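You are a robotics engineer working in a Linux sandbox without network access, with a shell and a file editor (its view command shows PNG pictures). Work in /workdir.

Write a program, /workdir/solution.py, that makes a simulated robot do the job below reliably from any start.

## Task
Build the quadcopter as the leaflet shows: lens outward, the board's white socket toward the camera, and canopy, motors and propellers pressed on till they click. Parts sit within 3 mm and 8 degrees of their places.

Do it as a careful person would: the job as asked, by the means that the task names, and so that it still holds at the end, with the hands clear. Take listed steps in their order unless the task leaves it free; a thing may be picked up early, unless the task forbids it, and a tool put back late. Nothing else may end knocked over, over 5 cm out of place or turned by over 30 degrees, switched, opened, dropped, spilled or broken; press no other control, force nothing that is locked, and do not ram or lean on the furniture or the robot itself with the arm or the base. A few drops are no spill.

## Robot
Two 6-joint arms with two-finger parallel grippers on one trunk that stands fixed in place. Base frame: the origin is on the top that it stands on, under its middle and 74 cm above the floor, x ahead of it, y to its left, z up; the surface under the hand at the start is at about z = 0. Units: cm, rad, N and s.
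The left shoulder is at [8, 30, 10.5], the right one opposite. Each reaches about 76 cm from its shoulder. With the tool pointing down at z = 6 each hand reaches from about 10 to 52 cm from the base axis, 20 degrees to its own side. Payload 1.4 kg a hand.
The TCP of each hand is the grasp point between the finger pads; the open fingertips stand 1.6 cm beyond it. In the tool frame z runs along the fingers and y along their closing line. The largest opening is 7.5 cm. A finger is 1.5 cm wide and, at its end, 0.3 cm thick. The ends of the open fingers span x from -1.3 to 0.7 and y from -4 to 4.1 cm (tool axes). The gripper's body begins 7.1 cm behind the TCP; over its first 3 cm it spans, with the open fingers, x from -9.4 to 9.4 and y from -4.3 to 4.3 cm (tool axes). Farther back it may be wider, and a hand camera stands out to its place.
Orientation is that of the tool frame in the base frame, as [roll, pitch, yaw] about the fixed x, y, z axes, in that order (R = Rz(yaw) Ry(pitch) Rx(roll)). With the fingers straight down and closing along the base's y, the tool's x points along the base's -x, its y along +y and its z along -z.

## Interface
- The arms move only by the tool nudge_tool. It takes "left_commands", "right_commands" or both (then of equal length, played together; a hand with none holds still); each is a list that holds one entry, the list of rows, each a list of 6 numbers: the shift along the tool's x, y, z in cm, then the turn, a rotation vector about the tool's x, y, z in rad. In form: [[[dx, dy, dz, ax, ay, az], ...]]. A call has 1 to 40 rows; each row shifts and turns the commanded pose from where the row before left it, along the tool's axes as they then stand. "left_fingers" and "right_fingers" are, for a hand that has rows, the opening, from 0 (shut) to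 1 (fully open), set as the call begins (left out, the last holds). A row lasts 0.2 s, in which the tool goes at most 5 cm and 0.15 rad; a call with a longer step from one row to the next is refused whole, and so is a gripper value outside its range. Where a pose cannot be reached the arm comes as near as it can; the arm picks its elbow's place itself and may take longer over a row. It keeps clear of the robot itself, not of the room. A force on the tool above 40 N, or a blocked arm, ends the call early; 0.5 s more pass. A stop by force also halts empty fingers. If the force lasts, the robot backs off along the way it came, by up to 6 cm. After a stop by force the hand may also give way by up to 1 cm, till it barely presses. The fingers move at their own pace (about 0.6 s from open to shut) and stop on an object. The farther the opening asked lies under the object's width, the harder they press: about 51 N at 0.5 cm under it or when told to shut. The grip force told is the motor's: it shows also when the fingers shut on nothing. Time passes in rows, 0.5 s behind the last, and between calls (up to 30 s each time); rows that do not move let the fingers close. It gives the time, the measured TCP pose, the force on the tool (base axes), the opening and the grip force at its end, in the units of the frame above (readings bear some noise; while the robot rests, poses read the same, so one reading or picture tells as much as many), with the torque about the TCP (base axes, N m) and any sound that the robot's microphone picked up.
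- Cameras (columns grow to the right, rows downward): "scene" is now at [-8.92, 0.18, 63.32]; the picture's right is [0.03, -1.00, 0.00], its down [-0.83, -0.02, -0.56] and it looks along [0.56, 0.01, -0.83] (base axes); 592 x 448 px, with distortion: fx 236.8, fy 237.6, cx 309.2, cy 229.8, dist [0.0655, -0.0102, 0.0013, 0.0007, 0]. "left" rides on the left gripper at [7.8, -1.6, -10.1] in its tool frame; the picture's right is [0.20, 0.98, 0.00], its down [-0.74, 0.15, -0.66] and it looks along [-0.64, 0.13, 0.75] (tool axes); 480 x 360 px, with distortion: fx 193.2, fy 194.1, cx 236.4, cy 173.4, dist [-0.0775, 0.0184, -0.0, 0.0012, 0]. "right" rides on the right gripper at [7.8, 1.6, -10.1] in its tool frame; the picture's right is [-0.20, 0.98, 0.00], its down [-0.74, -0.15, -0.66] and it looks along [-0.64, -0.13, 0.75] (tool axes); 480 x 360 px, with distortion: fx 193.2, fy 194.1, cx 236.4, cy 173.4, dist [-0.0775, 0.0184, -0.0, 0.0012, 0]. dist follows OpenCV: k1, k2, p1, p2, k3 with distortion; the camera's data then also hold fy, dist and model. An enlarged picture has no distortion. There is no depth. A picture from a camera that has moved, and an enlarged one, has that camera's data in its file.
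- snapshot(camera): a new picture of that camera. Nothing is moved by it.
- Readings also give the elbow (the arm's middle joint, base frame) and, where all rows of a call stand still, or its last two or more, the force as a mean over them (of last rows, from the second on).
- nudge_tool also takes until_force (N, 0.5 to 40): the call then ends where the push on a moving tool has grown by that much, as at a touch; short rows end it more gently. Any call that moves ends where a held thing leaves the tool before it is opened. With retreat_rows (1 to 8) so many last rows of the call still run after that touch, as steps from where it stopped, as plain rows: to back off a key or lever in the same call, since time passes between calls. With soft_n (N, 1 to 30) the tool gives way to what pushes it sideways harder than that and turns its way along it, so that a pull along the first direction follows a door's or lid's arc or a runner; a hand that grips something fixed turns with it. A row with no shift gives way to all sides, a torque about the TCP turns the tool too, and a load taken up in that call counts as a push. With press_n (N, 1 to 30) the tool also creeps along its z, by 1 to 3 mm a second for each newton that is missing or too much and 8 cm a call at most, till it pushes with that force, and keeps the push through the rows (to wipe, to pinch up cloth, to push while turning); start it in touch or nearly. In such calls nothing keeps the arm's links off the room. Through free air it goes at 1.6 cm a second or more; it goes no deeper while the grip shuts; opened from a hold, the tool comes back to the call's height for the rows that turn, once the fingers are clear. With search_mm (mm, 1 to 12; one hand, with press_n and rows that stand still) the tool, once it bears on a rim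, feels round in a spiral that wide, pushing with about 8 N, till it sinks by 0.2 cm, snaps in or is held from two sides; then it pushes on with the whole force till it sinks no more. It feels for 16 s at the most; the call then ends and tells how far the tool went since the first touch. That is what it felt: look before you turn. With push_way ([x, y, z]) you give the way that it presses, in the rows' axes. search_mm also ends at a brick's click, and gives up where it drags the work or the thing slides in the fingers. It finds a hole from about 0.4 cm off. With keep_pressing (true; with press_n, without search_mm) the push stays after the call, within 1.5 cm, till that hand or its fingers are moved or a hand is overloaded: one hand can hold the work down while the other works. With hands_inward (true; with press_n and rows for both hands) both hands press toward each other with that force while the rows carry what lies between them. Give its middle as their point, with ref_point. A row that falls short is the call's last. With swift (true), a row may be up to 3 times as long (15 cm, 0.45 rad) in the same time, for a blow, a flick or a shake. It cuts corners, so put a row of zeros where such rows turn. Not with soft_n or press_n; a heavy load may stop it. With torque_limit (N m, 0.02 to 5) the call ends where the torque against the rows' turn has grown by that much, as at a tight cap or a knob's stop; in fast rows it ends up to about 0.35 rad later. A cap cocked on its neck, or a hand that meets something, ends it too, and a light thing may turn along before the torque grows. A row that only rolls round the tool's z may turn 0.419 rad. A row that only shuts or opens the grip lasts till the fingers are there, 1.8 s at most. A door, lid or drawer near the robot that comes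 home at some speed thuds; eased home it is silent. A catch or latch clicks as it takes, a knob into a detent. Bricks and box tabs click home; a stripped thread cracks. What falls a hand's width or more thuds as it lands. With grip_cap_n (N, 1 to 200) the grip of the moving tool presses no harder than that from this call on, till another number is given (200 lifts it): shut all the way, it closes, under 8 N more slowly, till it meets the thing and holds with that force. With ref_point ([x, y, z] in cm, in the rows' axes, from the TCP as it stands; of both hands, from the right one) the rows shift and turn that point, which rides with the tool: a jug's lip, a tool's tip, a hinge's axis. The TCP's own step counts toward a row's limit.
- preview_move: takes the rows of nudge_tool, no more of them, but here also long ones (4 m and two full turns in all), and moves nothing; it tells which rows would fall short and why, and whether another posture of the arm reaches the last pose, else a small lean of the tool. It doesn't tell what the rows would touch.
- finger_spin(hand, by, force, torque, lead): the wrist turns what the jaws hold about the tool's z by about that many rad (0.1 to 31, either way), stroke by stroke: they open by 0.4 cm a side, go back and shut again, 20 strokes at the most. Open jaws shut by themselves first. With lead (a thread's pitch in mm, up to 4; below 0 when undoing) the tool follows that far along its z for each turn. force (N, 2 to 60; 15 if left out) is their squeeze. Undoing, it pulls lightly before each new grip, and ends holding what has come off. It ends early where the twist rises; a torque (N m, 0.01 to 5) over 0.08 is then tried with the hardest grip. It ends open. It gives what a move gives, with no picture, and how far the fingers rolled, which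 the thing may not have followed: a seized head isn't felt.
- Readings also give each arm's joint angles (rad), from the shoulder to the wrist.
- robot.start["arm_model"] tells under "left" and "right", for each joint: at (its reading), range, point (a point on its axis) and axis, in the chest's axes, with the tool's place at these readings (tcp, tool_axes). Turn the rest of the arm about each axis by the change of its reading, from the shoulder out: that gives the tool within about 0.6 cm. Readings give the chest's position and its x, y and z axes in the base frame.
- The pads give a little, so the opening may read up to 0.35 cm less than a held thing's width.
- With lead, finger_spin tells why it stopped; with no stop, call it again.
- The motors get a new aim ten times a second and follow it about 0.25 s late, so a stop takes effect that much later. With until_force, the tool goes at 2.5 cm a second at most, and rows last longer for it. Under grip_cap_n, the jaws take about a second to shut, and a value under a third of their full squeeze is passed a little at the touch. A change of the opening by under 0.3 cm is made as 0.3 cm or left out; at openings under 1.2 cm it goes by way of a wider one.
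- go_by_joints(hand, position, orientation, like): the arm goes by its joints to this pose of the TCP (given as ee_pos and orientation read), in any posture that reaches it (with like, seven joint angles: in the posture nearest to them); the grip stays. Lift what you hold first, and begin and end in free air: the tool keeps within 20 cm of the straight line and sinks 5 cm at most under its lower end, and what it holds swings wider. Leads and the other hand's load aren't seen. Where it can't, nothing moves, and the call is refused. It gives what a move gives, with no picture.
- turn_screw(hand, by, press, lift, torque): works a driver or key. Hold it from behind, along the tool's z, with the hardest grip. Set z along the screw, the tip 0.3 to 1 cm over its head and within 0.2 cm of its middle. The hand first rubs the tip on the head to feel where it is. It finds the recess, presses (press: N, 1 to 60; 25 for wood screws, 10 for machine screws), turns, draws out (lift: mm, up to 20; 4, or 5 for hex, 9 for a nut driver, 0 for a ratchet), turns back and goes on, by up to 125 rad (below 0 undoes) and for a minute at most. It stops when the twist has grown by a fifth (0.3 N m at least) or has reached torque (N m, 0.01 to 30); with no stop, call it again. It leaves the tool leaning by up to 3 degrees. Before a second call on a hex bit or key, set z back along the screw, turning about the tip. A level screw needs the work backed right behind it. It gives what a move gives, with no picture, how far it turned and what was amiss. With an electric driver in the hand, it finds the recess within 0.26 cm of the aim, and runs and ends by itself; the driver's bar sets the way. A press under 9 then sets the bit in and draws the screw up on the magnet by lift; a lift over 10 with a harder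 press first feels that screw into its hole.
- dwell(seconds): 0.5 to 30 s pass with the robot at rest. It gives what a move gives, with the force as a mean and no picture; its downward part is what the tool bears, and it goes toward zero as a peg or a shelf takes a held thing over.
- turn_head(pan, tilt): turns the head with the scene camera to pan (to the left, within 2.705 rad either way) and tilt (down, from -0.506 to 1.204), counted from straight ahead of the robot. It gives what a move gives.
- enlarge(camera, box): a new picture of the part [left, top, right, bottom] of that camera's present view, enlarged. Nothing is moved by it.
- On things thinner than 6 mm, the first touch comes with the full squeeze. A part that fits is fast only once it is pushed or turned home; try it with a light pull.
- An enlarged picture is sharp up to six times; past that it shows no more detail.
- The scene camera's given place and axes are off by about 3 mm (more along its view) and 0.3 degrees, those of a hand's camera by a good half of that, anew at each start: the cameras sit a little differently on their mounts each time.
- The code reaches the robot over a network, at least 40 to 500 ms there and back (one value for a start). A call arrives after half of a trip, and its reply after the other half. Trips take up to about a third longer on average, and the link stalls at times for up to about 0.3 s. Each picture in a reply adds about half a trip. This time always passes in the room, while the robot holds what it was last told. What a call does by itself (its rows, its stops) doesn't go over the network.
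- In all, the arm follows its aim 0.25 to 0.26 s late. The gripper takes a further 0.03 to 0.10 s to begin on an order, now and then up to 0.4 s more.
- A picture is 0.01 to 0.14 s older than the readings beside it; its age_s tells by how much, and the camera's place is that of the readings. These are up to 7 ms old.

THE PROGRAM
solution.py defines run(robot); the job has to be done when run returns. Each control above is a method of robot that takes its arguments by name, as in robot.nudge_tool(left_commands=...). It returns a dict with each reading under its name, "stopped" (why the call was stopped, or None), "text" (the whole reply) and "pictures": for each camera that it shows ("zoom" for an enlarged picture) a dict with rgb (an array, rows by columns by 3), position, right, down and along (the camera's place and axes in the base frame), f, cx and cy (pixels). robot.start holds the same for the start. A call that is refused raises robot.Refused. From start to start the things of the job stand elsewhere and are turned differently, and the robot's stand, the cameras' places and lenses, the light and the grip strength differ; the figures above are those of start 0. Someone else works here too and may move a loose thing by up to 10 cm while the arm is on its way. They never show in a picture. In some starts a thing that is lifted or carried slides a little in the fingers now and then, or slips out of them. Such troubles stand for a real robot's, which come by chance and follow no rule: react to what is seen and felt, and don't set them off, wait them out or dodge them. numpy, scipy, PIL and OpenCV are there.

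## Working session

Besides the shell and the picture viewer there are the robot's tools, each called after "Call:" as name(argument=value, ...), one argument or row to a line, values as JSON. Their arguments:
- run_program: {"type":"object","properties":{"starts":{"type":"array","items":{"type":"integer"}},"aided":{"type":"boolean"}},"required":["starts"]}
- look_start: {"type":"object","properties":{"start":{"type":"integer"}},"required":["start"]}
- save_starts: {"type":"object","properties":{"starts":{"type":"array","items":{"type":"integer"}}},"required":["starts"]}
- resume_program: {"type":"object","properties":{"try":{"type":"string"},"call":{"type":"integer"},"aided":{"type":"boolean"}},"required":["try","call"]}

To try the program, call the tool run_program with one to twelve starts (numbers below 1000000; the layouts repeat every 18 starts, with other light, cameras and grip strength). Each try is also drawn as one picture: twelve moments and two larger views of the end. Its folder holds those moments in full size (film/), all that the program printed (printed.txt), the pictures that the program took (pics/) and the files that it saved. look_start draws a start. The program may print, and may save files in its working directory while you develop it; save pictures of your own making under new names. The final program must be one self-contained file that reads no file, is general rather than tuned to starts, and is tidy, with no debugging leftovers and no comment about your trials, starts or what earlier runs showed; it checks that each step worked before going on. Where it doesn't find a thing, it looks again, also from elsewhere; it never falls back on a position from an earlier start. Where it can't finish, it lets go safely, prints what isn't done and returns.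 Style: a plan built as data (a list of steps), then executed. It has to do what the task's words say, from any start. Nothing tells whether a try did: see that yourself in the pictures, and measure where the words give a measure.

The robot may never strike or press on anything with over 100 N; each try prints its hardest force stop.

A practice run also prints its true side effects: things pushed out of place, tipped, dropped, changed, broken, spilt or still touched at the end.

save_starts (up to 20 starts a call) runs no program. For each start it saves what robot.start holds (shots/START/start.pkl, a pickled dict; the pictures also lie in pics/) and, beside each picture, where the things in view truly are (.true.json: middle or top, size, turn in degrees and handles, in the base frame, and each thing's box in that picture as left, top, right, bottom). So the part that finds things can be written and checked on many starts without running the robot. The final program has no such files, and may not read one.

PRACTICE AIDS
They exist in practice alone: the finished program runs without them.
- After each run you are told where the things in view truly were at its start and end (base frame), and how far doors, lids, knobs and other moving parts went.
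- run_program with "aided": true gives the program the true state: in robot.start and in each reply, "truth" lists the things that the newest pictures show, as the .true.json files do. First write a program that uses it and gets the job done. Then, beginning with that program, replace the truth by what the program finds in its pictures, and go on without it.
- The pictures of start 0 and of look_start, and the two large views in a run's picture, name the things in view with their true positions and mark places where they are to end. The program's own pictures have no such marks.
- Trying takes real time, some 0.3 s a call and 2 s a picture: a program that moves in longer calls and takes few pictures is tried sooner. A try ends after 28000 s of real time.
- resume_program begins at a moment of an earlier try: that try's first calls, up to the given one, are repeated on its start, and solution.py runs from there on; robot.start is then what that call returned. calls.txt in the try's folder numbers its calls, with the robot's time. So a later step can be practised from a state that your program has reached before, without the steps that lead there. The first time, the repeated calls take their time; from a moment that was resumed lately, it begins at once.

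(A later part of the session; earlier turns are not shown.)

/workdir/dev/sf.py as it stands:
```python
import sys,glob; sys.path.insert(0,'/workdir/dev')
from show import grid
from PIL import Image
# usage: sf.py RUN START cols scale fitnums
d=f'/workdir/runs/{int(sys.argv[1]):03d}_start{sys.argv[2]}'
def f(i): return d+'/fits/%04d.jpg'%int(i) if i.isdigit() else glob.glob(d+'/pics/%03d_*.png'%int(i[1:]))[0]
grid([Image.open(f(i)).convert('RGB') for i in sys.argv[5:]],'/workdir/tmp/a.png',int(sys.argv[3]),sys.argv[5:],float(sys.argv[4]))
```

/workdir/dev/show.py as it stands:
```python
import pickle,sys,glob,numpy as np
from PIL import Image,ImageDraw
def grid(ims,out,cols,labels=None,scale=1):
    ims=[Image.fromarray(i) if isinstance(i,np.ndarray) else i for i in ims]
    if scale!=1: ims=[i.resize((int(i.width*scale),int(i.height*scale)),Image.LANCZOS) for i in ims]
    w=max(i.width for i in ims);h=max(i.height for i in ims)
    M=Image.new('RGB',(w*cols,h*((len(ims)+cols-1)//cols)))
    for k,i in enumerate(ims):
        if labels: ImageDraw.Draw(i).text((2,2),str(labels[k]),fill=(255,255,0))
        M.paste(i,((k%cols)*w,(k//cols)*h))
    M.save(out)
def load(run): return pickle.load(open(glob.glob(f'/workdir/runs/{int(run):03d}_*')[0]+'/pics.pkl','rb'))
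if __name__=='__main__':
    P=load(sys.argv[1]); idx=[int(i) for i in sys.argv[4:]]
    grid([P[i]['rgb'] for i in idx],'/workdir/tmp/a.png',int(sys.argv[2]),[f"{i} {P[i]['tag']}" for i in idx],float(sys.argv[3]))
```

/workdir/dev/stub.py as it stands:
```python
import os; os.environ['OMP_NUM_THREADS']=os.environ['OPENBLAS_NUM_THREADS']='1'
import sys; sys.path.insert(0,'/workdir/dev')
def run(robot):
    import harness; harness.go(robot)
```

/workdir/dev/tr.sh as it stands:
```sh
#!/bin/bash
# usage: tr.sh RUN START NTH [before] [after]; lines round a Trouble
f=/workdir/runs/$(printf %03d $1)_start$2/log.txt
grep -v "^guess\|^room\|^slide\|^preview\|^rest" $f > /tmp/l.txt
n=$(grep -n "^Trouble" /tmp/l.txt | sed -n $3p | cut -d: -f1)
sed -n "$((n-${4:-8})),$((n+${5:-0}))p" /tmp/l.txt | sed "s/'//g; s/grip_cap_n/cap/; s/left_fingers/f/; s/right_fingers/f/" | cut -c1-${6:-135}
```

View /workdir/tmp/a.png

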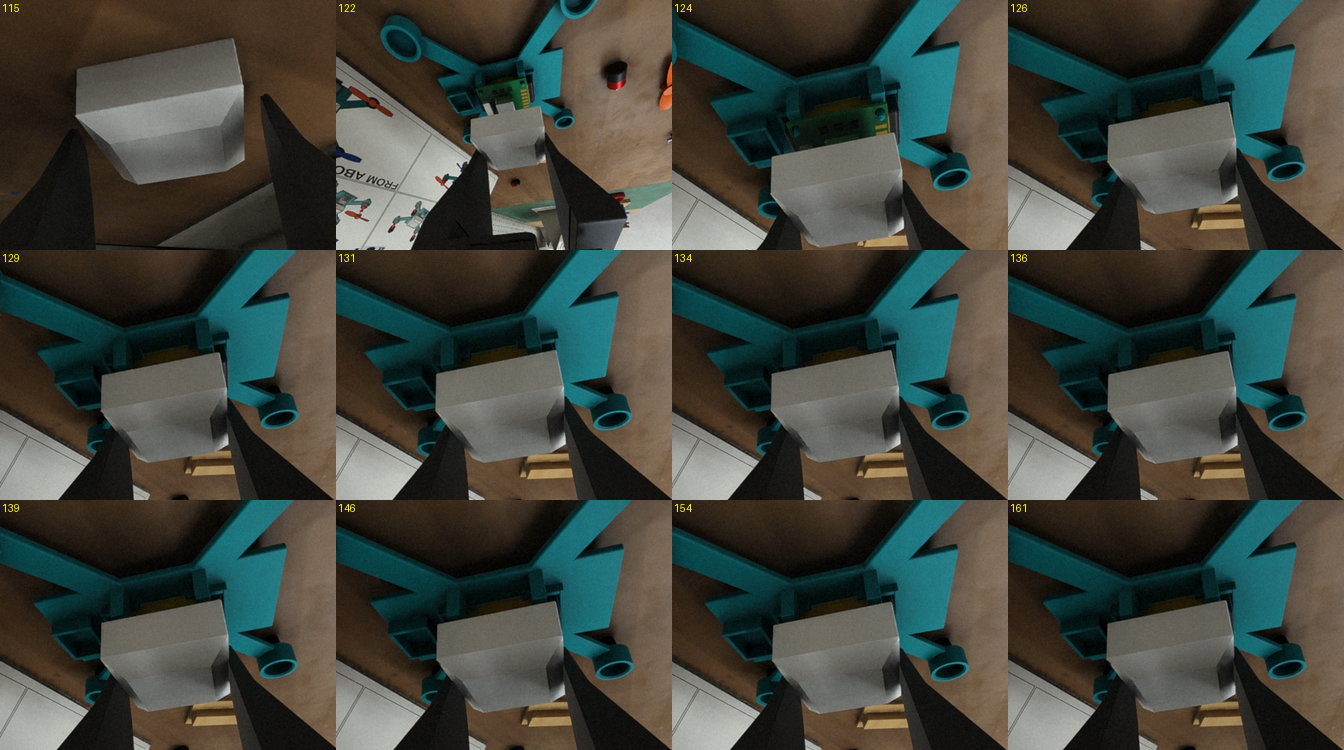

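```bash
cd /workdir; cp dev/stub.py solution.py
```

```text
(no output)
```

Call:
run_program(
  starts=[105,108,114,115,116,117,118,119,120,121,122,123],
)

```text
start 105: the program ran to its end; ended at 1074 s after 644 calls; force stops 0; side effects: none; picture: runs/041_start105/film.png
truly, at the start (base frame, cm): quadcopter frame middle [38.7, 7.7, 2.0], turned 81.0 degrees; flight battery middle [36.9, 35.3, 0.8], turned 96.0 degrees; flight board middle [39.7, 25.6, 1.9], turned -116.0 degrees; flight camera middle [22.2, 1.0, 1.2], turned -150.0 degrees; quadcopter motor middle [47.9, 37.2, 0.9], turned 30.0 degrees; quadcopter motor middle [14.8, 29.5, 0.9], turned 35.0 degrees; quadcopter motor middle [27.6, 11.8, 0.9], turned 98.0 degrees; quadcopter motor middle [12.9, 12.3, 0.9], turned -164.0 degrees; orange propeller middle [21.1, 16.0, 0.6], turned 104.0 degrees; blue propeller middle [26.3, -9.6, 0.6], turned 0.0 degrees; orange propeller middle [22.1, -30.2, 0.6], turned -6.0 degrees; blue propeller middle [15.5, 5.3, 0.6], turned 0.0 degrees; white canopy middle [51.7, -19.3, 1.3], turned 131.0 degrees; board rest middle [39.7, 25.6, 0.7], turned -116.0 degrees; propeller board middle [34.8, -14.5, 0.8], turned -90.0 degrees; quadcopter leaflet middle [60.3, 11.1, 13.3], turned -89.0 degrees
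truly, at the end (base frame, cm): quadcopter frame middle [39.1, 7.4, 2.0], turned 82.0 degrees; flight battery middle [39.2, 7.4, 2.4], turned 82.0 degrees; flight board middle [39.1, 7.4, 4.1], turned 82.0 degrees; flight camera middle [44.2, 6.7, 2.8], turned 82.0 degrees; quadcopter motor middle [46.1, 12.7, 3.1], turned 137.0 degrees; quadcopter motor middle [32.1, 2.2, 3.1], turned -60.0 degrees; quadcopter motor middle [44.4, 0.4, 3.1], turned 158.0 degrees; quadcopter motor middle [33.8, 14.4, 3.1], turned 39.0 degrees; orange propeller middle [44.4, 0.4, 4.4], turned 81.0 degrees; blue propeller middle [46.1, 12.7, 4.4], turned -97.0 degrees; orange propeller middle [33.8, 14.4, 4.4], turned -99.0 degrees; blue propeller middle [32.1, 2.2, 4.4], turned -98.0 degrees; white canopy middle [39.1, 7.4, 4.5], turned 171.0 degrees; board rest middle [39.7, 25.6, 0.7], turned -116.0 degrees; propeller board middle [34.8, -14.5, 0.8], turned -90.0 degrees
The quadcopter is built.
calls 644 clock 1064.9 wall 1447 cpu 58

start 108: the program ran to its end; ended at 752 s after 731 calls; force stops 0; side effects: none; picture: runs/041_start108/film.png
truly, at the start (base frame, cm): quadcopter frame middle [31.3, 10.9, 2.0], turned -85.0 degrees; flight battery middle [20.2, 25.4, 0.8], turned 55.0 degrees; flight board middle [30.6, 27.8, 1.9], turned -68.0 degrees; quadcopter motor middle [17.7, 3.0, 0.9], turned -11.0 degrees; quadcopter motor middle [38.2, 44.3, 0.9], turned -13.0 degrees; quadcopter motor middle [42.3, 33.1, 0.9], turned -11.0 degrees; quadcopter motor middle [16.8, 17.7, 0.9], turned 158.0 degrees; orange propeller middle [29.3, -3.1, 0.6], turned -118.0 degrees; blue propeller middle [14.1, -6.6, 0.6], turned -10.0 degrees; orange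 propeller middle [44.9, 2.2, 0.6], turned 130.0 degrees; blue propeller middle [33.7, -29.1, 1.5], turned -109.0 degrees; white canopy middle [46.5, 13.1, 1.3], turned -85.0 degrees; board rest middle [30.6, 27.8, 0.7], turned -68.0 degrees; propeller board middle [33.0, -19.6, 0.8], turned -120.0 degrees; quadcopter leaflet middle [61.8, 6.7, 13.3], turned -89.0 degrees
truly, at the end (base frame, cm): quadcopter frame middle [31.5, 10.9, 2.0], turned -85.0 degrees; flight battery middle [31.5, 10.9, 2.4], turned -85.0 degrees; flight board middle [31.5, 10.9, 4.1], turned -85.0 degrees; flight camera middle [26.4, 10.5, 2.8], turned -85.0 degrees; quadcopter motor middle [25.8, 4.3, 3.1], turned -37.0 degrees; quadcopter motor middle [37.1, 17.6, 3.1], turned -51.0 degrees; quadcopter motor middle [38.2, 5.3, 3.1], turned 18.0 degrees; quadcopter motor middle [24.8, 16.6, 3.1], turned 120.0 degrees; orange propeller middle [24.8, 16.6, 4.4], turned -85.0 degrees; blue propeller middle [25.8, 4.3, 4.4], turned -85.0 degrees; orange propeller middle [38.2, 5.3, 4.4], turned 95.0 degrees; blue propeller middle [37.1, 17.6, 4.4], turned 95.0 degrees; white canopy middle [31.5, 10.9, 4.5], turned 4.0 degrees; board rest middle [30.6, 27.8, 0.7], turned -68.0 degrees; propeller board middle [33.0, -19.6, 0.8], turned -120.0 degrees
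battery into its tray: the battery does not sit right
rear right motor: the motor is no longer where it was
The quadcopter is built.
calls 731 clock 748.5 wall 1094 cpu 84

start 114: the program ran to its end; ended at 744 s after 628 calls; force stops 0; side effects: none; picture: runs/041_start114/film.png
truly, at the start (base frame, cm): quadcopter frame middle [26.7, -2.4, 2.0], turned -93.0 degrees; flight battery middle [33.3, 20.3, 0.8], turned 169.0 degrees; flight board middle [40.2, 23.3, 1.9], turned -96.0 degrees; flight camera middle [30.9, 35.2, 1.2], turned -56.0 degrees; quadcopter motor middle [30.9, 26.2, 0.9], turned 24.0 degrees; quadcopter motor middle [22.4, 19.1, 0.9], turned 49.0 degrees; quadcopter motor middle [15.7, 10.2, 0.9], turned 93.0 degrees; quadcopter motor middle [50.3, 24.1, 0.9], turned -45.0 degrees; orange propeller middle [43.3, 7.5, 0.6], turned -113.0 degrees; blue propeller middle [53.7, -30.2, 0.6], turned 43.0 degrees; orange propeller middle [15.4, -22.7, 0.6], turned 173.0 degrees; blue propeller middle [41.9, -6.0, 0.6], turned -180.0 degrees; white canopy middle [23.2, -35.6, 1.3], turned 14.0 degrees; board rest middle [40.2, 23.3, 0.7], turned -96.0 degrees; propeller board middle [34.8, -24.5, 0.8], turned -90.0 degrees; quadcopter leaflet middle [60.4, -0.6, 13.3], turned -93.0 degrees
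truly, at the end (base frame, cm): quadcopter frame middle [26.7, -2.3, 2.0], turned -92.0 degrees; flight battery middle [26.6, -2.2, 2.4], turned -92.0 degrees; flight board middle [26.6, -2.2, 4.1], turned -92.0 degrees; flight camera middle [21.4, -2.1, 2.8], turned -92.0 degrees; quadcopter motor middle [32.6, -8.7, 3.1], turned -61.0 degrees; quadcopter motor middle [20.2, -8.2, 3.1], turned -47.0 degrees; quadcopter motor middle [20.7, 4.2, 3.1], turned -114.0 degrees; quadcopter motor middle [33.1, 3.7, 3.1], turned 24.0 degrees; orange propeller middle [20.7, 4.2, 4.4], turned -92.0 degrees; blue propeller middle [33.1, 3.7, 4.4], turned 87.0 degrees; orange propeller middle [32.6, -8.7, 4.4], turned -92.0 degrees; blue propeller middle [20.2, -8.2, 4.4], turned -92.0 degrees; white canopy middle [26.7, -2.3, 4.5], turned 87.0 degrees; propeller board middle [34.8, -24.5, 0.8], turned -90.0 degrees; board rest middle [40.2, 23.3, 0.7], turned -96.0 degrees
battery into its tray: the battery is no longer where it was
The quadcopter is built.
calls 628 clock 738.5 wall 1044 cpu 63

start 115: the program ran to its end; ended at 728 s after 633 calls; force stops 0; side effects: none; picture: runs/041_start115/film.png
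truly, at the start (base frame, cm): quadcopter frame middle [14.3, -0.1, 2.0], turned -82.0 degrees; flight battery middle [39.7, 6.5, 0.8], turned 44.0 degrees; flight board middle [30.8, 5.0, 1.9], turned -96.0 degrees; flight camera middle [25.4, 38.1, 1.2], turned 39.0 degrees; quadcopter motor middle [41.4, 16.9, 0.9], turned 89.0 degrees; quadcopter motor middle [21.2, 13.7, 0.9], turned -65.0 degrees; quadcopter motor middle [48.1, 27.9, 0.9], turned -92.0 degrees; quadcopter motor middle [14.7, 19.9, 0.9], turned 101.0 degrees; orange propeller middle [28.8, 17.8, 0.6], turned 37.0 degrees; blue propeller middle [22.9, -36.0, 0.6], turned -14.0 degrees; orange propeller middle [30.1, -26.8, 1.5], turned 15.0 degrees; blue propeller middle [21.1, -14.3, 0.6], turned -106.0 degrees; white canopy middle [45.9, -1.2, 1.3], turned -81.0 degrees; propeller board middle [34.8, -24.5, 0.8], turned -90.0 degrees; board rest middle [30.8, 5.0, 0.7], turned -96.0 degrees; quadcopter leaflet middle [61.5, 1.8, 13.3], turned -91.0 degrees
truly, at the end (base frame, cm): quadcopter frame middle [14.2, -0.1, 2.0], turned -82.0 degrees; flight battery middle [14.2, -0.1, 2.4], turned -82.0 degrees; flight camera middle [9.1, -0.8, 2.8], turned -82.0 degrees; quadcopter motor middle [21.2, -5.4, 3.1], turned -125.0 degrees; quadcopter motor middle [7.3, 5.2, 3.1], turned 87.0 degrees; quadcopter motor middle [19.5, 6.9, 3.1], turned 136.0 degrees; quadcopter motor middle [9.0, -7.1, 3.1], turned -154.0 degrees; orange propeller middle [7.3, 5.2, 4.4], turned -82.0 degrees; blue propeller middle [19.5, 6.9, 4.4], turned 98.0 degrees; orange propeller middle [21.2, -5.4, 4.4], turned 98.0 degrees; blue propeller middle [9.0, -7.1, 4.4], turned -82.0 degrees; white canopy middle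 [14.2, -0.1, 4.5], turned 8.0 degrees; propeller board middle [34.8, -24.5, 0.8], turned -90.0 degrees; board rest middle [30.8, 5.0, 0.7], turned -96.0 degrees
The quadcopter is built.
calls 633 clock 721.7 wall 1045 cpu 57

start 116: the program ran to its end; ended at 795 s after 640 calls; force stops 0; side effects: none; picture: runs/041_start116/film.png
truly, at the start (base frame, cm): quadcopter frame middle [40.7, -3.1, 2.0], turned -79.0 degrees; flight battery middle [19.3, 17.4, 0.8], turned -58.0 degrees; flight board middle [35.7, 11.2, 1.9], turned -102.0 degrees; flight camera middle [28.7, 27.2, 1.2], turned 121.0 degrees; quadcopter motor middle [23.2, 32.4, 0.9], turned 47.0 degrees; quadcopter motor middle [49.5, 21.9, 0.9], turned -134.0 degrees; quadcopter motor middle [26.4, 2.0, 0.9], turned 41.0 degrees; quadcopter motor middle [23.2, -5.4, 0.9], turned 11.0 degrees; orange propeller middle [49.3, -34.9, 0.6], turned 135.0 degrees; blue propeller middle [18.9, 8.0, 0.6], turned -54.0 degrees; orange propeller middle [13.9, -7.4, 0.6], turned 25.0 degrees; blue propeller middle [29.2, -38.9, 0.6], turned 139.0 degrees; white canopy middle [45.4, -23.9, 1.3], turned -27.0 degrees; propeller board middle [34.8, -24.5, 0.8], turned -90.0 degrees; board rest middle [35.7, 11.2, 0.7], turned -102.0 degrees; quadcopter leaflet middle [61.1, -3.1, 13.3], turned -90.0 degrees
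truly, at the end (base frame, cm): quadcopter frame middle [38.9, 1.7, 2.0], turned -81.0 degrees; flight battery middle [38.9, 1.7, 2.4], turned -80.0 degrees; flight board middle [38.9, 1.6, 4.1], turned -81.0 degrees; flight camera middle [33.8, 0.9, 2.8], turned -81.0 degrees; quadcopter motor middle [44.1, 8.8, 3.1], turned -163.0 degrees; quadcopter motor middle [46.0, -3.4, 3.1], turned 174.0 degrees; quadcopter motor middle [31.8, 6.8, 3.1], turned 164.0 degrees; quadcopter motor middle [33.8, -5.4, 3.1], turned 17.0 degrees; orange propeller middle [46.0, -3.4, 4.4], turned -81.0 degrees; blue propeller middle [33.8, -5.4, 4.4], turned -81.0 degrees; orange propeller middle [31.8, 6.8, 4.4], turned 100.0 degrees; blue propeller middle [44.1, 8.8, 4.4], turned 99.0 degrees; white canopy middle [38.9, 1.7, 4.5], turned -81.0 degrees; propeller board middle [34.8, -24.5, 0.8], turned -90.0 degrees; board rest middle [35.7, 11.2, 0.7], turned -102.0 degrees
calibrate the left arm: the frame is not where it was
The quadcopter is built.
calls 640 clock 788.5 wall 1111 cpu 63

start 117: the program ran to its end; ended at 740 s after 633 calls; force stops 0; side effects: none; picture: runs/041_start117/film.png
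truly, at the start (base frame, cm): quadcopter frame middle [17.1, 1.7, 2.0], turned -93.0 degrees; flight battery middle [30.1, 33.4, 0.8], turned 117.0 degrees; flight board middle [35.1, 16.6, 1.9], turned -60.0 degrees; flight camera middle [40.3, 24.8, 1.2], turned 50.0 degrees; quadcopter motor middle [30.1, 2.3, 0.9], turned -177.0 degrees; quadcopter motor middle [17.5, 12.8, 0.9], turned -59.0 degrees; quadcopter motor middle [30.3, -4.0, 0.9], turned -124.0 degrees; quadcopter motor middle [5.8, 10.4, 0.9], turned -67.0 degrees; orange propeller middle [38.3, -28.0, 0.6], turned 141.0 degrees; blue propeller middle [-0.5, -19.6, 0.6], turned -135.0 degrees; orange propeller middle [12.7, -21.7, 0.6], turned 91.0 degrees; blue propeller middle [24.4, -27.1, 1.5], turned 161.0 degrees; white canopy middle [35.4, -12.8, 1.3], turned -88.0 degrees; board rest middle [35.1, 16.6, 0.7], turned -60.0 degrees; propeller board middle [25.3, -25.6, 0.8], turned -88.0 degrees; quadcopter leaflet middle [50.9, 0.0, 13.3], turned -90.0 degrees
truly, at the end (base frame, cm): quadcopter frame middle [17.0, 1.7, 2.0], turned -93.0 degrees; flight battery middle [17.0, 1.7, 2.4], turned 87.0 degrees; flight board middle [16.9, 1.8, 4.1], turned -94.0 degrees; flight camera middle [11.8, 2.1, 2.8], turned -93.0 degrees; quadcopter motor middle [23.5, 7.5, 3.1], turned -85.0 degrees; quadcopter motor middle [10.4, -4.1, 3.1], turned -50.0 degrees; quadcopter motor middle [22.8, -4.8, 3.1], turned -147.0 degrees; quadcopter motor middle [11.1, 8.3, 3.1], turned -72.0 degrees; orange propeller middle [22.8, -4.8, 4.4], turned -94.0 degrees; blue propeller middle [10.4, -4.1, 4.4], turned -94.0 degrees; orange propeller middle [11.1, 8.3, 4.4], turned 86.0 degrees; blue propeller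 middle [23.5, 7.5, 4.4], turned -94.0 degrees; white canopy middle [17.0, 1.7, 4.5], turned -4.0 degrees; propeller board middle [25.3, -25.6, 0.8], turned -88.0 degrees; board rest middle [35.1, 16.6, 0.7], turned -60.0 degrees
front right propeller: the right arm was stopped: stopped in row 3 (right hand): the held thing left the tool; the commanded pose is now the measured one
The quadcopter is built.
calls 633 clock 733.1 wall 1037 cpu 60

start 118: the program ran to its end; ended at 774 s after 690 calls; force stops 0; side effects: none; picture: runs/041_start118/film.png
truly, at the start (base frame, cm): quadcopter frame middle [15.3, -3.4, 2.0], turned -1.0 degrees; flight battery middle [35.9, 28.8, 0.8], turned -34.0 degrees; flight board middle [40.1, 8.1, 1.9], turned -94.0 degrees; flight camera middle [34.4, -5.8, 1.2], turned -121.0 degrees; quadcopter motor middle [46.6, -23.6, 0.9], turned -145.0 degrees; quadcopter motor middle [29.3, -6.7, 0.9], turned 25.0 degrees; quadcopter motor middle [21.7, 9.2, 0.9], turned -98.0 degrees; quadcopter motor middle [44.3, -6.1, 0.9], turned 19.0 degrees; orange propeller middle [54.4, -35.7, 0.6], turned 20.0 degrees; blue propeller middle [14.5, -46.8, 0.6], turned 17.0 degrees; orange propeller middle [20.4, -18.4, 0.6], turned 171.0 degrees; blue propeller middle [44.1, -34.5, 0.6], turned -104.0 degrees; white canopy middle [40.9, -16.6, 1.3], turned 155.0 degrees; propeller board middle [34.8, -34.5, 0.8], turned -90.0 degrees; board rest middle [40.1, 8.1, 0.7], turned -94.0 degrees; quadcopter leaflet middle [61.5, -7.8, 13.3], turned -92.0 degrees
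truly, at the end (base frame, cm): quadcopter frame middle [14.9, -9.1, 2.0], turned 0.0 degrees; flight battery middle [14.9, -9.2, 2.4], turned 179.0 degrees; flight board middle [14.9, -9.1, 4.1], turned 0.0 degrees; flight camera middle [14.8, -14.3, 2.8], turned 0.0 degrees; quadcopter motor middle [8.8, -2.9, 3.1], turned 168.0 degrees; quadcopter motor middle [8.7, -15.3, 3.1], turned -126.0 degrees; quadcopter motor middle [21.1, -15.4, 3.1], turned 66.0 degrees; quadcopter motor middle [21.2, -3.0, 3.1], turned 124.0 degrees; orange propeller middle [21.2, -3.0, 4.4], turned 180.0 degrees; blue propeller middle [8.8, -2.9, 4.4], turned 179.0 degrees; orange propeller middle [8.7, -15.3, 4.4], turned 0.0 degrees; blue propeller middle [21.1, -15.4, 4.4], turned 0.0 degrees; white canopy middle [14.9, -9.1, 4.5], turned 90.0 degrees; propeller board middle [34.8, -34.5, 0.8], turned -90.0 degrees; board rest middle [40.1, 8.1, 0.7], turned -94.0 degrees; scrap tray middle [18.8, 56.5, 1.1], turned -90.0 degrees
calibrate the left arm: the frame is not where it was
camera into its pocket, lens outward: the camera does not sit right
The quadcopter is built.
calls 690 clock 769.3 wall 1149 cpu 92

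start 119: the program ran to its end; ended at 655 s after 580 calls; force stops 0; side effects: none; picture: runs/041_start119/film.png
truly, at the start (base frame, cm): quadcopter frame middle [16.7, 2.6, 2.0], turned 81.0 degrees; flight battery middle [27.6, 20.5, 0.8], turned 106.0 degrees; flight board middle [39.2, 24.1, 1.9], turned -99.0 degrees; flight camera middle [17.4, 15.6, 1.2], turned -130.0 degrees; quadcopter motor middle [24.9, 31.3, 0.9], turned 29.0 degrees; quadcopter motor middle [12.0, 16.6, 0.9], turned -60.0 degrees; quadcopter motor middle [41.9, 15.0, 0.9], turned 63.0 degrees; orange propeller middle [19.8, -11.8, 0.6], turned -112.0 degrees; blue propeller middle [43.4, -27.9, 0.6], turned 95.0 degrees; orange propeller middle [36.7, 2.6, 0.6], turned 142.0 degrees; blue propeller middle [24.1, -37.4, 0.6], turned 12.0 degrees; white canopy middle [12.4, -16.0, 1.3], turned -86.0 degrees; board rest middle [39.2, 24.1, 0.7], turned -99.0 degrees; propeller board middle [29.8, -19.5, 0.8], turned -90.0 degrees; quadcopter leaflet middle [55.9, 5.0, 13.3], turned -90.0 degrees
truly, at the end (base frame, cm): quadcopter frame middle [16.8, 2.6, 2.0], turned 80.0 degrees; flight battery middle [16.7, 2.6, 2.4], turned 80.0 degrees; flight board middle [16.7, 2.6, 4.1], turned 80.0 degrees; flight camera middle [21.9, 1.8, 2.8], turned 80.0 degrees; quadcopter motor middle [11.7, 9.8, 3.1], turned 173.0 degrees; quadcopter motor middle [21.8, -4.5, 3.1], turned -99.0 degrees; quadcopter motor middle [9.6, -2.4, 3.1], turned 4.0 degrees; quadcopter motor middle [23.9, 7.7, 3.1], turned 130.0 degrees; orange propeller middle [21.8, -4.5, 4.4], turned -100.0 degrees; blue propeller middle [23.9, 7.7, 4.4], turned 80.0 degrees; orange propeller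 middle [11.7, 9.8, 4.4], turned 81.0 degrees; blue propeller middle [9.6, -2.4, 4.4], turned 80.0 degrees; white canopy middle [16.8, 2.6, 4.5], turned -100.0 degrees; propeller board middle [29.8, -19.5, 0.8], turned -90.0 degrees; board rest middle [39.2, 24.1, 0.7], turned -99.0 degrees
The quadcopter is built.
calls 580 clock 651.4 wall 928 cpu 44

start 120: the program ran to its end; ended at 1051 s after 752 calls; force stops 0; side effects: none; picture: runs/041_start120/film.png
truly, at the start (base frame, cm): quadcopter frame middle [24.6, -3.2, 2.0], turned 97.0 degrees; flight battery middle [39.7, 27.2, 0.8], turned -6.0 degrees; flight board middle [33.9, 10.0, 1.9], turned -89.0 degrees; flight camera middle [23.8, 21.9, 1.2], turned 98.0 degrees; quadcopter motor middle [38.8, 16.8, 0.9], turned 175.0 degrees; quadcopter motor middle [32.5, 29.2, 0.9], turned -155.0 degrees; quadcopter motor middle [31.2, 22.3, 0.9], turned -36.0 degrees; quadcopter motor middle [31.4, 17.1, 0.9], turned -80.0 degrees; orange propeller middle [33.8, -36.0, 1.5], turned 13.0 degrees; blue propeller middle [18.7, -19.2, 0.6], turned 114.0 degrees; orange propeller middle [43.7, -7.5, 0.6], turned -28.0 degrees; blue propeller middle [45.2, 1.4, 0.6], turned 160.0 degrees; white canopy middle [53.4, -28.8, 1.3], turned 86.0 degrees; propeller board middle [33.0, -24.9, 0.8], turned -96.0 degrees; board rest middle [33.9, 10.0, 0.7], turned -89.0 degrees; quadcopter leaflet middle [62.2, 0.8, 13.3], turned -90.0 degrees
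truly, at the end (base frame, cm): quadcopter frame middle [24.6, -3.2, 2.0], turned 97.0 degrees; flight battery middle [24.6, -3.2, 2.4], turned -83.0 degrees; flight board middle [24.6, -3.2, 4.1], turned 97.0 degrees; flight camera middle [29.7, -2.5, 2.8], turned 97.0 degrees; quadcopter motor middle [30.1, 3.7, 3.1], turned -21.0 degrees; quadcopter motor middle [19.2, -10.1, 3.1], turned 92.0 degrees; quadcopter motor middle [17.8, 2.3, 3.1], turned 75.0 degrees; quadcopter motor middle [31.5, -8.6, 3.1], turned 170.0 degrees; orange propeller middle [17.8, 2.3, 4.4], turned 97.0 degrees; blue propeller middle [19.2, -10.1, 4.4], turned -84.0 degrees; orange propeller middle [31.5, -8.6, 4.4], turned 96.0 degrees; blue propeller middle [30.1, 3.7, 4.4], turned 97.0 degrees; white canopy middle [24.6, -3.2, 4.5], turned 97.0 degrees; propeller board middle [33.0, -24.9, 0.8], turned -96.0 degrees; board rest middle [33.9, 10.0, 0.7], turned -89.0 degrees
camera into its pocket, lens outward: the left arm was stopped: stopped in row 3 (left hand): the held thing left the tool; the commanded pose is now the measured one
front left motor: the motor does not click
rear left motor: the left arm was stopped: stopped in row 32 (left hand): the held thing left the tool; the commanded pose is now the measured one
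The quadcopter is built.
calls 752 clock 1042.4 wall 1496 cpu 93

start 121: the program ran to its end; ended at 1208 s after 822 calls; force stops 0; side effects: none; picture: runs/041_start121/film.png
truly, at the start (base frame, cm): quadcopter frame middle [33.0, 14.2, 2.0], turned -93.0 degrees; flight battery middle [20.9, 36.8, 0.8], turned -150.0 degrees; flight board middle [37.4, 32.6, 1.9], turned -99.0 degrees; flight camera middle [47.5, 11.1, 1.2], turned -43.0 degrees; quadcopter motor middle [12.5, 11.1, 0.9], turned 112.0 degrees; quadcopter motor middle [18.5, 26.1, 0.9], turned 120.0 degrees; quadcopter motor middle [45.1, 27.7, 0.9], turned 116.0 degrees; quadcopter motor middle [47.4, 0.0, 0.9], turned 4.0 degrees; orange propeller middle [31.8, -12.6, 1.5], turned -69.0 degrees; blue propeller middle [24.8, -16.0, 0.6], turned -3.0 degrees; orange propeller middle [21.0, 1.5, 0.6], turned 73.0 degrees; blue propeller middle [51.9, -18.8, 0.6], turned 78.0 degrees; white canopy middle [44.5, -7.7, 1.3], turned -99.0 degrees; board rest middle [37.4, 32.6, 0.7], turned -99.0 degrees; propeller board middle [32.7, -11.6, 0.8], turned -84.0 degrees; quadcopter leaflet middle [61.4, 12.4, 13.3], turned -90.0 degrees
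truly, at the end (base frame, cm): quadcopter frame middle [33.2, 14.2, 2.0], turned -92.0 degrees; flight battery middle [33.1, 14.3, 2.4], turned -92.0 degrees; flight board middle [33.1, 14.3, 4.1], turned -93.0 degrees; flight camera middle [28.0, 14.4, 2.8], turned -92.0 degrees; quadcopter motor middle [26.7, 8.3, 3.1], turned -72.0 degrees; quadcopter motor middle [27.2, 20.7, 3.1], turned -129.0 degrees; quadcopter motor middle [39.6, 20.2, 3.1], turned 23.0 degrees; quadcopter motor middle [39.1, 7.8, 3.1], turned -55.0 degrees; orange propeller middle [39.1, 7.8, 4.4], turned -93.0 degrees; blue propeller middle [26.7, 8.3, 4.4], turned 87.0 degrees; orange propeller middle [27.2, 20.7, 4.4], turned -93.0 degrees; blue propeller middle [39.6, 20.2, 4.4], turned -92.0 degrees; white canopy middle [33.2, 14.2, 4.5], turned -3.0 degrees; board rest middle [37.4, 32.6, 0.7], turned -99.0 degrees; propeller board middle [32.7, -11.6, 0.8], turned -84.0 degrees
camera into its pocket, lens outward: no way was found to get the camera to its place
rear left motor: the motor is not where it was
The quadcopter is built.
calls 822 clock 1198.0 wall 1659 cpu 119

start 122: the program ran to its end; ended at 644 s after 602 calls; force stops 0; side effects: none; picture: runs/041_start122/film.png
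truly, at the start (base frame, cm): quadcopter frame middle [36.7, -7.7, 2.0], turned -102.0 degrees; flight battery middle [11.6, -8.7, 0.8], turned -58.0 degrees; flight board middle [38.5, 9.8, 1.9], turned -80.0 degrees; flight camera middle [10.8, 16.4, 1.2], turned 64.0 degrees; quadcopter motor middle [45.2, 14.7, 0.9], turned -110.0 degrees; quadcopter motor middle [22.5, -1.6, 0.9], turned -114.0 degrees; quadcopter motor middle [16.0, 5.2, 0.9], turned 73.0 degrees; quadcopter motor middle [20.7, -6.6, 0.9], turned -101.0 degrees; orange propeller middle [47.6, -45.6, 0.6], turned -16.0 degrees; blue propeller middle [21.1, -33.2, 0.6], turned -68.0 degrees; orange propeller middle [43.9, -36.0, 0.6], turned 58.0 degrees; blue propeller middle [16.9, -20.3, 0.6], turned 42.0 degrees; white canopy middle [45.0, -23.9, 1.3], turned -73.0 degrees; propeller board middle [34.8, -34.5, 0.8], turned -90.0 degrees; board rest middle [38.5, 9.8, 0.7], turned -80.0 degrees; quadcopter leaflet middle [62.0, -7.2, 13.3], turned -89.0 degrees
truly, at the end (base frame, cm): quadcopter frame middle [36.7, -7.7, 2.0], turned -101.0 degrees; flight battery middle [36.8, -7.6, 2.4], turned -101.0 degrees; flight board middle [36.8, -7.7, 4.1], turned -101.0 degrees; flight camera middle [31.7, -6.7, 2.8], turned -101.0 degrees; quadcopter motor middle [41.6, -15.0, 3.1], turned 47.0 degrees; quadcopter motor middle [31.9, -0.4, 3.1], turned 76.0 degrees; quadcopter motor middle [44.0, -2.8, 3.1], turned -17.0 degrees; quadcopter motor middle [29.4, -12.6, 3.1], turned -9.0 degrees; orange propeller middle [41.6, -15.0, 4.4], turned 79.0 degrees; blue propeller middle [44.0, -2.8, 4.4], turned 78.0 degrees; orange propeller middle [31.9, -0.4, 4.4], turned 78.0 degrees; blue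 propeller middle [29.4, -12.6, 4.4], turned -102.0 degrees; white canopy middle [36.7, -7.7, 4.5], turned -12.0 degrees; propeller board middle [34.8, -34.5, 0.8], turned -90.0 degrees; board rest middle [38.5, 9.8, 0.7], turned -80.0 degrees; scrap tray middle [18.8, 56.5, 1.1], turned -90.0 degrees
The quadcopter is built.
calls 602 clock 639.4 wall 937 cpu 57

start 123: the program ran to its end; ended at 761 s after 642 calls; force stops 0; side effects: none; picture: runs/041_start123/film.png
truly, at the start (base frame, cm): quadcopter frame middle [38.7, 7.7, 2.0], turned 81.0 degrees; flight battery middle [36.9, 35.3, 0.8], turned 96.0 degrees; flight board middle [39.7, 25.6, 1.9], turned -116.0 degrees; flight camera middle [22.2, 1.0, 1.2], turned -150.0 degrees; quadcopter motor middle [47.9, 37.2, 0.9], turned 30.0 degrees; quadcopter motor middle [14.8, 29.5, 0.9], turned 35.0 degrees; quadcopter motor middle [27.6, 11.8, 0.9], turned 98.0 degrees; quadcopter motor middle [12.9, 12.3, 0.9], turned -164.0 degrees; orange propeller middle [21.1, 16.0, 0.6], turned 104.0 degrees; blue propeller middle [26.3, -9.6, 0.6], turned 0.0 degrees; orange propeller middle [22.1, -30.2, 0.6], turned -6.0 degrees; blue propeller middle [15.5, 5.3, 0.6], turned 0.0 degrees; white canopy middle [51.7, -19.3, 1.3], turned 131.0 degrees; board rest middle [39.7, 25.6, 0.7], turned -116.0 degrees; propeller board middle [34.8, -14.5, 0.8], turned -90.0 degrees; quadcopter leaflet middle [60.3, 11.1, 13.3], turned -89.0 degrees
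truly, at the end (base frame, cm): quadcopter frame middle [39.0, 7.5, 2.0], turned 82.0 degrees; flight battery middle [39.0, 7.5, 2.4], turned 82.0 degrees; flight board middle [39.0, 7.5, 4.1], turned 82.0 degrees; flight camera middle [44.1, 6.7, 2.8], turned 82.0 degrees; quadcopter motor middle [46.0, 12.7, 3.1], turned -143.0 degrees; quadcopter motor middle [31.9, 2.2, 3.1], turned 68.0 degrees; quadcopter motor middle [44.2, 0.5, 3.1], turned -87.0 degrees; quadcopter motor middle [33.7, 14.5, 3.1], turned -175.0 degrees; orange propeller middle [44.2, 0.5, 4.4], turned 81.0 degrees; blue propeller middle [46.0, 12.7, 4.4], turned -98.0 degrees; orange propeller middle [33.7, 14.5, 4.4], turned 82.0 degrees; blue propeller middle [31.9, 2.2, 4.4], turned -98.0 degrees; white canopy middle [39.0, 7.5, 4.5], turned 171.0 degrees; board rest middle [39.7, 25.6, 0.7], turned -116.0 degrees; propeller board middle [34.8, -14.5, 0.8], turned -90.0 degrees
The quadcopter is built.
calls 642 clock 757.0 wall 1126 cpu 59
```

```bash
cd /workdir; cp tmp/built_040.py solution.py; echo 121; sed -n '/===== camera/,/^Trouble/p' runs/041_start121/log.txt | grep "^MOVE\|recognise\|^room\|^Trouble\|preview" | cut -c1-110 | head -50
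```

```text
121
MOVE left False 24.00 23.87 3.53 1.90
  #66 recognise camera m0.89 n0 [-0.04 -0.11 2.52] [131.15 -123.26 -0.15]
MOVE left True 41.98 30.81 8.58 1.90
  #67 recognise camera m0.75 n0 [0.10 -0.00 -2.33] [120.48 133.04 0.27]
MOVE left False 5.83 5.87 6.51 1.90
  #68 recognise camera m0.92 n0 [-0.03 0.18 -0.03] [-0.33 -0.06 178.60]
MOVE left False 23.99 23.87 6.65 1.90
  #69 recognise camera m0.80 n0 [-0.03 -0.27 2.56] [132.09 -121.69 -1.12]
MOVE right True 41.60 30.81 11.00 1.90
  #70 recognise camera m0.70 n0 [-0.21 0.36 -2.61] [121.62 132.40 -4.02]
MOVE left True 27.84 30.00 9.84 1.90
  #71 recognise camera m0.94 n0 [0.19 -0.30 2.47] [122.52 131.27 -3.38]
MOVE left True 42.01 36.54 13.18 1.90
  #72 recognise camera m0.74 n0 [0.04 0.03 -2.41] [-122.14 -132.21 0.16]
MOVE right True 35.89 36.00 11.31 1.90
  #73 recognise camera m0.76 n0 [-0.22 0.25 0.01] [-0.35 0.10 -2.73]
room 0.41 0.00
  #80 recognise camera m0.81 n0 [0.07 0.32 0.18] [0.47 0.65 -0.49]
MOVE left False 6.15 5.87 6.88 1.90
  #81 recognise camera m0.93 n0 [0.25 -0.10 -0.10] [-1.60 1.15 -179.78]
MOVE right False 29.95 29.87 6.11 1.90
  #82 recognise camera m0.85 n0 [-0.15 -0.00 2.60] [131.60 -121.68 -0.86]
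MOVE left True 23.18 43.08 11.40 1.90
  #83 recognise camera m0.97 n0 [0.14 -0.02 -2.39] [-131.58 121.87 0.73]
MOVE right False 29.83 29.87 8.11 1.90
  #84 recognise camera m0.78 n0 [-0.14 0.00 0.19] [1.17 0.38 179.12]
Trouble no way was found to get the camera to its place 
```

```bash
cd /workdir; echo 108; dev/tr.sh 41 108 1 14 0 120; echo 118; dev/tr.sh 41 118 2 12 0 120; echo 120; dev/tr.sh 41 120 2 14 0 120
```

```text
108
miss [-0.11 0.03 0.83] [0.05 -0.08 0.09] F [0.00 -0.50 -0.20]
64 t65 L7  -> [31.58 10.41 4.65] F1 -0 -0 w5.40 g34  
65 t66 L1  -> [31.51 10.46 4.40] F1 -0 2 w5.40 g35  
66 t66 L1  -> [31.52 10.47 4.36] F0 -2 7 w5.40 g34  
  #22 refit frame m0.79 n231 [-0.01 -0.01 -0.03] [0.07 0.11 0.08]
  #23 load battery m0.89 n215 [-0.01 0.01 0.02] [-0.37 0.05 -0.04]
miss [-0.05 -0.06 0.04] [0.04 0.09 0.18] F [0.30 -1.90 7.40]
ENTER battery 0.04
68 t67 L1  -> [31.49 10.44 4.41] F0 -0 2 w5.40 g34  
69 t69 L2 {cap: 200, f: 0.83} -> [31.49 10.44 4.42] F0 -0 -0 w6.20 g0  
70 t70 L3  -> [31.63 10.48 8.16] F-1 -0 -0 w6.20 g0  
  #24 find frame m0.85 n330 [0.01 0.11 0.11] [0.07 0.02 0.07]
  #25 refit battery m0.93 n426 [-0.05 0.10 0.02] [4.47 0.03 0.26]
SEATED battery [-0.05 0.10 0.02] [4.47 0.03 0.26]
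Trouble the battery does not sit right 
118
212 t222 R1  -> [16.21 -15.77 4.46] F-0 1 3 w1.82 g31  
213 t223 R1  -> [16.14 -15.75 4.43] F0 1 13 w1.82 g32  
  #92 refit frame m0.88 n192 [0.06 0.01 0.01] [-0.05 -0.03 -0.06]
  #93 load camera m0.43 n123 [0.05 0.19 -0.09] [2.73 -0.38 -0.17]
miss [-0.08 -0.05 0.11] [0.09 0.18 -0.13] F [0.00 0.70 13.10]
ENTER camera 0.12
215 t224 R1  -> [16.15 -15.72 4.48] F-0 -1 3 w1.82 g32  
216 t225 R2 {cap: 200, f: 0.35} -> [16.16 -15.73 4.48] F-0 -1 -0 w2.61 g0  
217 t226 R3  -> [16.12 -15.79 8.31] F0 -0 -0 w2.61 g0  
  #94 find frame m0.81 n243 [0.01 -0.05 0.08] [0.18 -0.09 0.00]
  #95 refit camera m0.60 n401 [-0.06 -0.29 0.26] [-4.34 -0.79 -1.02]
SEATED camera [-0.06 -0.29 0.26] [-4.34 -0.79 -1.02]
Trouble the camera does not sit right 
120
332 t448 L1  -> [30.07 4.21 4.75] F0 0 1 w1.66 g31  
333 t449 L1  -> [30.05 4.22 4.63] F1 -0 4 w1.66 g31  
334 t450 L1  -> [30.02 4.19 4.59] F1 1 9 w1.66 g31  
  #124 refit frame m0.85 n132 [0.01 -0.00 -0.08] [0.04 0.13 0.03]
  #125 load motor m0.68 n140 [-0.01 0.01 -0.03] [0.43 0.02 0.01]
miss [-0.10 -0.01 0.18] [-0.52 0.10 0.18] F [1.00 0.90 8.90]
ENTER motor 0.19
336 t453 L8 {press_n: 12} -> [30.01 4.20 4.56] F2 1 12 w1.66 g31  
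337 t455 L8 {press_n: 20} -> [29.95 4.18 4.43] F2 4 20 w1.66 g31  
338 t457 L5 {cap: 200, f: 0.0} -> [29.94 4.17 4.43] F2 3 20 w1.64 g53  
339 t460 L8 {press_n: 30} -> [29.71 4.31 3.86] F3 4 28 w1.64 g53  
340 t462 L8 {press_n: 1} -> [29.98 4.11 4.61] F-0 0 2 w1.64 g53  
341 t466 L14 {until_force: 36} -> [29.72 4.29 3.87] F1 4 28 w1.64 g53  
342 t468 L8 {press_n: 1} -> [30.02 4.08 4.60] F-0 1 2 w1.64 g53  
Trouble the motor does not click 
```

```bash
cd /workdir; python3 dev/sf.py 041 121 4 0.7 66 67 68 69 71 73 81 84; grep -B7 "#66 recog\|#68 recog\|#71 recog" runs/041_start121/log.txt | grep "^guess\|#" | cut -c1-110
```

```text
guess camera 0.76 0.90 0.62 [47.52 11.60 0.09] yaw-43 tilt0
guess camera 0.89 0.89 0.89 [47.51 11.57 2.52] yaw-43 tilt180
guess camera 0.65 0.78 0.51 [47.53 11.60 2.49] yaw137 tilt180
guess camera 0.76 0.82 0.71 [47.51 11.58 0.10] yaw137 tilt0
guess camera 0.55 0.65 0.44 [47.33 13.00 0.86] yaw108 tilt90
guess camera 0.43 0.61 0.25 [48.95 12.49 0.82] yaw-31 tilt89
  #66 recognise camera m0.89 n0 [-0.04 -0.11 2.52] [131.15 -123.26 -0.15]
guess camera 0.92 0.88 0.97 [47.58 11.75 -0.02] yaw-43 tilt0
guess camera 0.80 0.74 0.85 [47.61 11.79 2.45] yaw137 tilt179
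guess camera 0.46 0.52 0.40 [47.88 9.75 -0.57] yaw100 tilt91
guess camera 0.58 0.59 0.57 [47.57 11.74 -0.07] yaw137 tilt1
guess camera 0.39 0.50 0.28 [46.13 11.73 -0.20] yaw-66 tilt88
guess camera 0.57 0.57 0.57 [47.60 11.78 2.44] yaw-43 tilt180
  #68 recognise camera m0.92 n0 [-0.03 0.18 -0.03] [-0.33 -0.06 178.60]
guess camera 0.94 0.95 0.94 [47.53 11.55 2.50] yaw-43 tilt180
guess camera 0.84 0.87 0.81 [47.54 11.54 0.09] yaw137 tilt0
guess camera 0.64 0.82 0.46 [47.76 11.87 2.24] yaw144 tilt179
guess camera 0.79 0.95 0.64 [47.54 11.54 0.08] yaw-43 tilt0
guess camera 0.53 0.62 0.43 [48.19 12.31 1.80] yaw26 tilt180
guess camera 0.52 0.66 0.38 [47.80 11.87 2.17] yaw-148 tilt178
  #71 recognise camera m0.94 n0 [0.19 -0.30 2.47] [122.52 131.27 -3.38]
```

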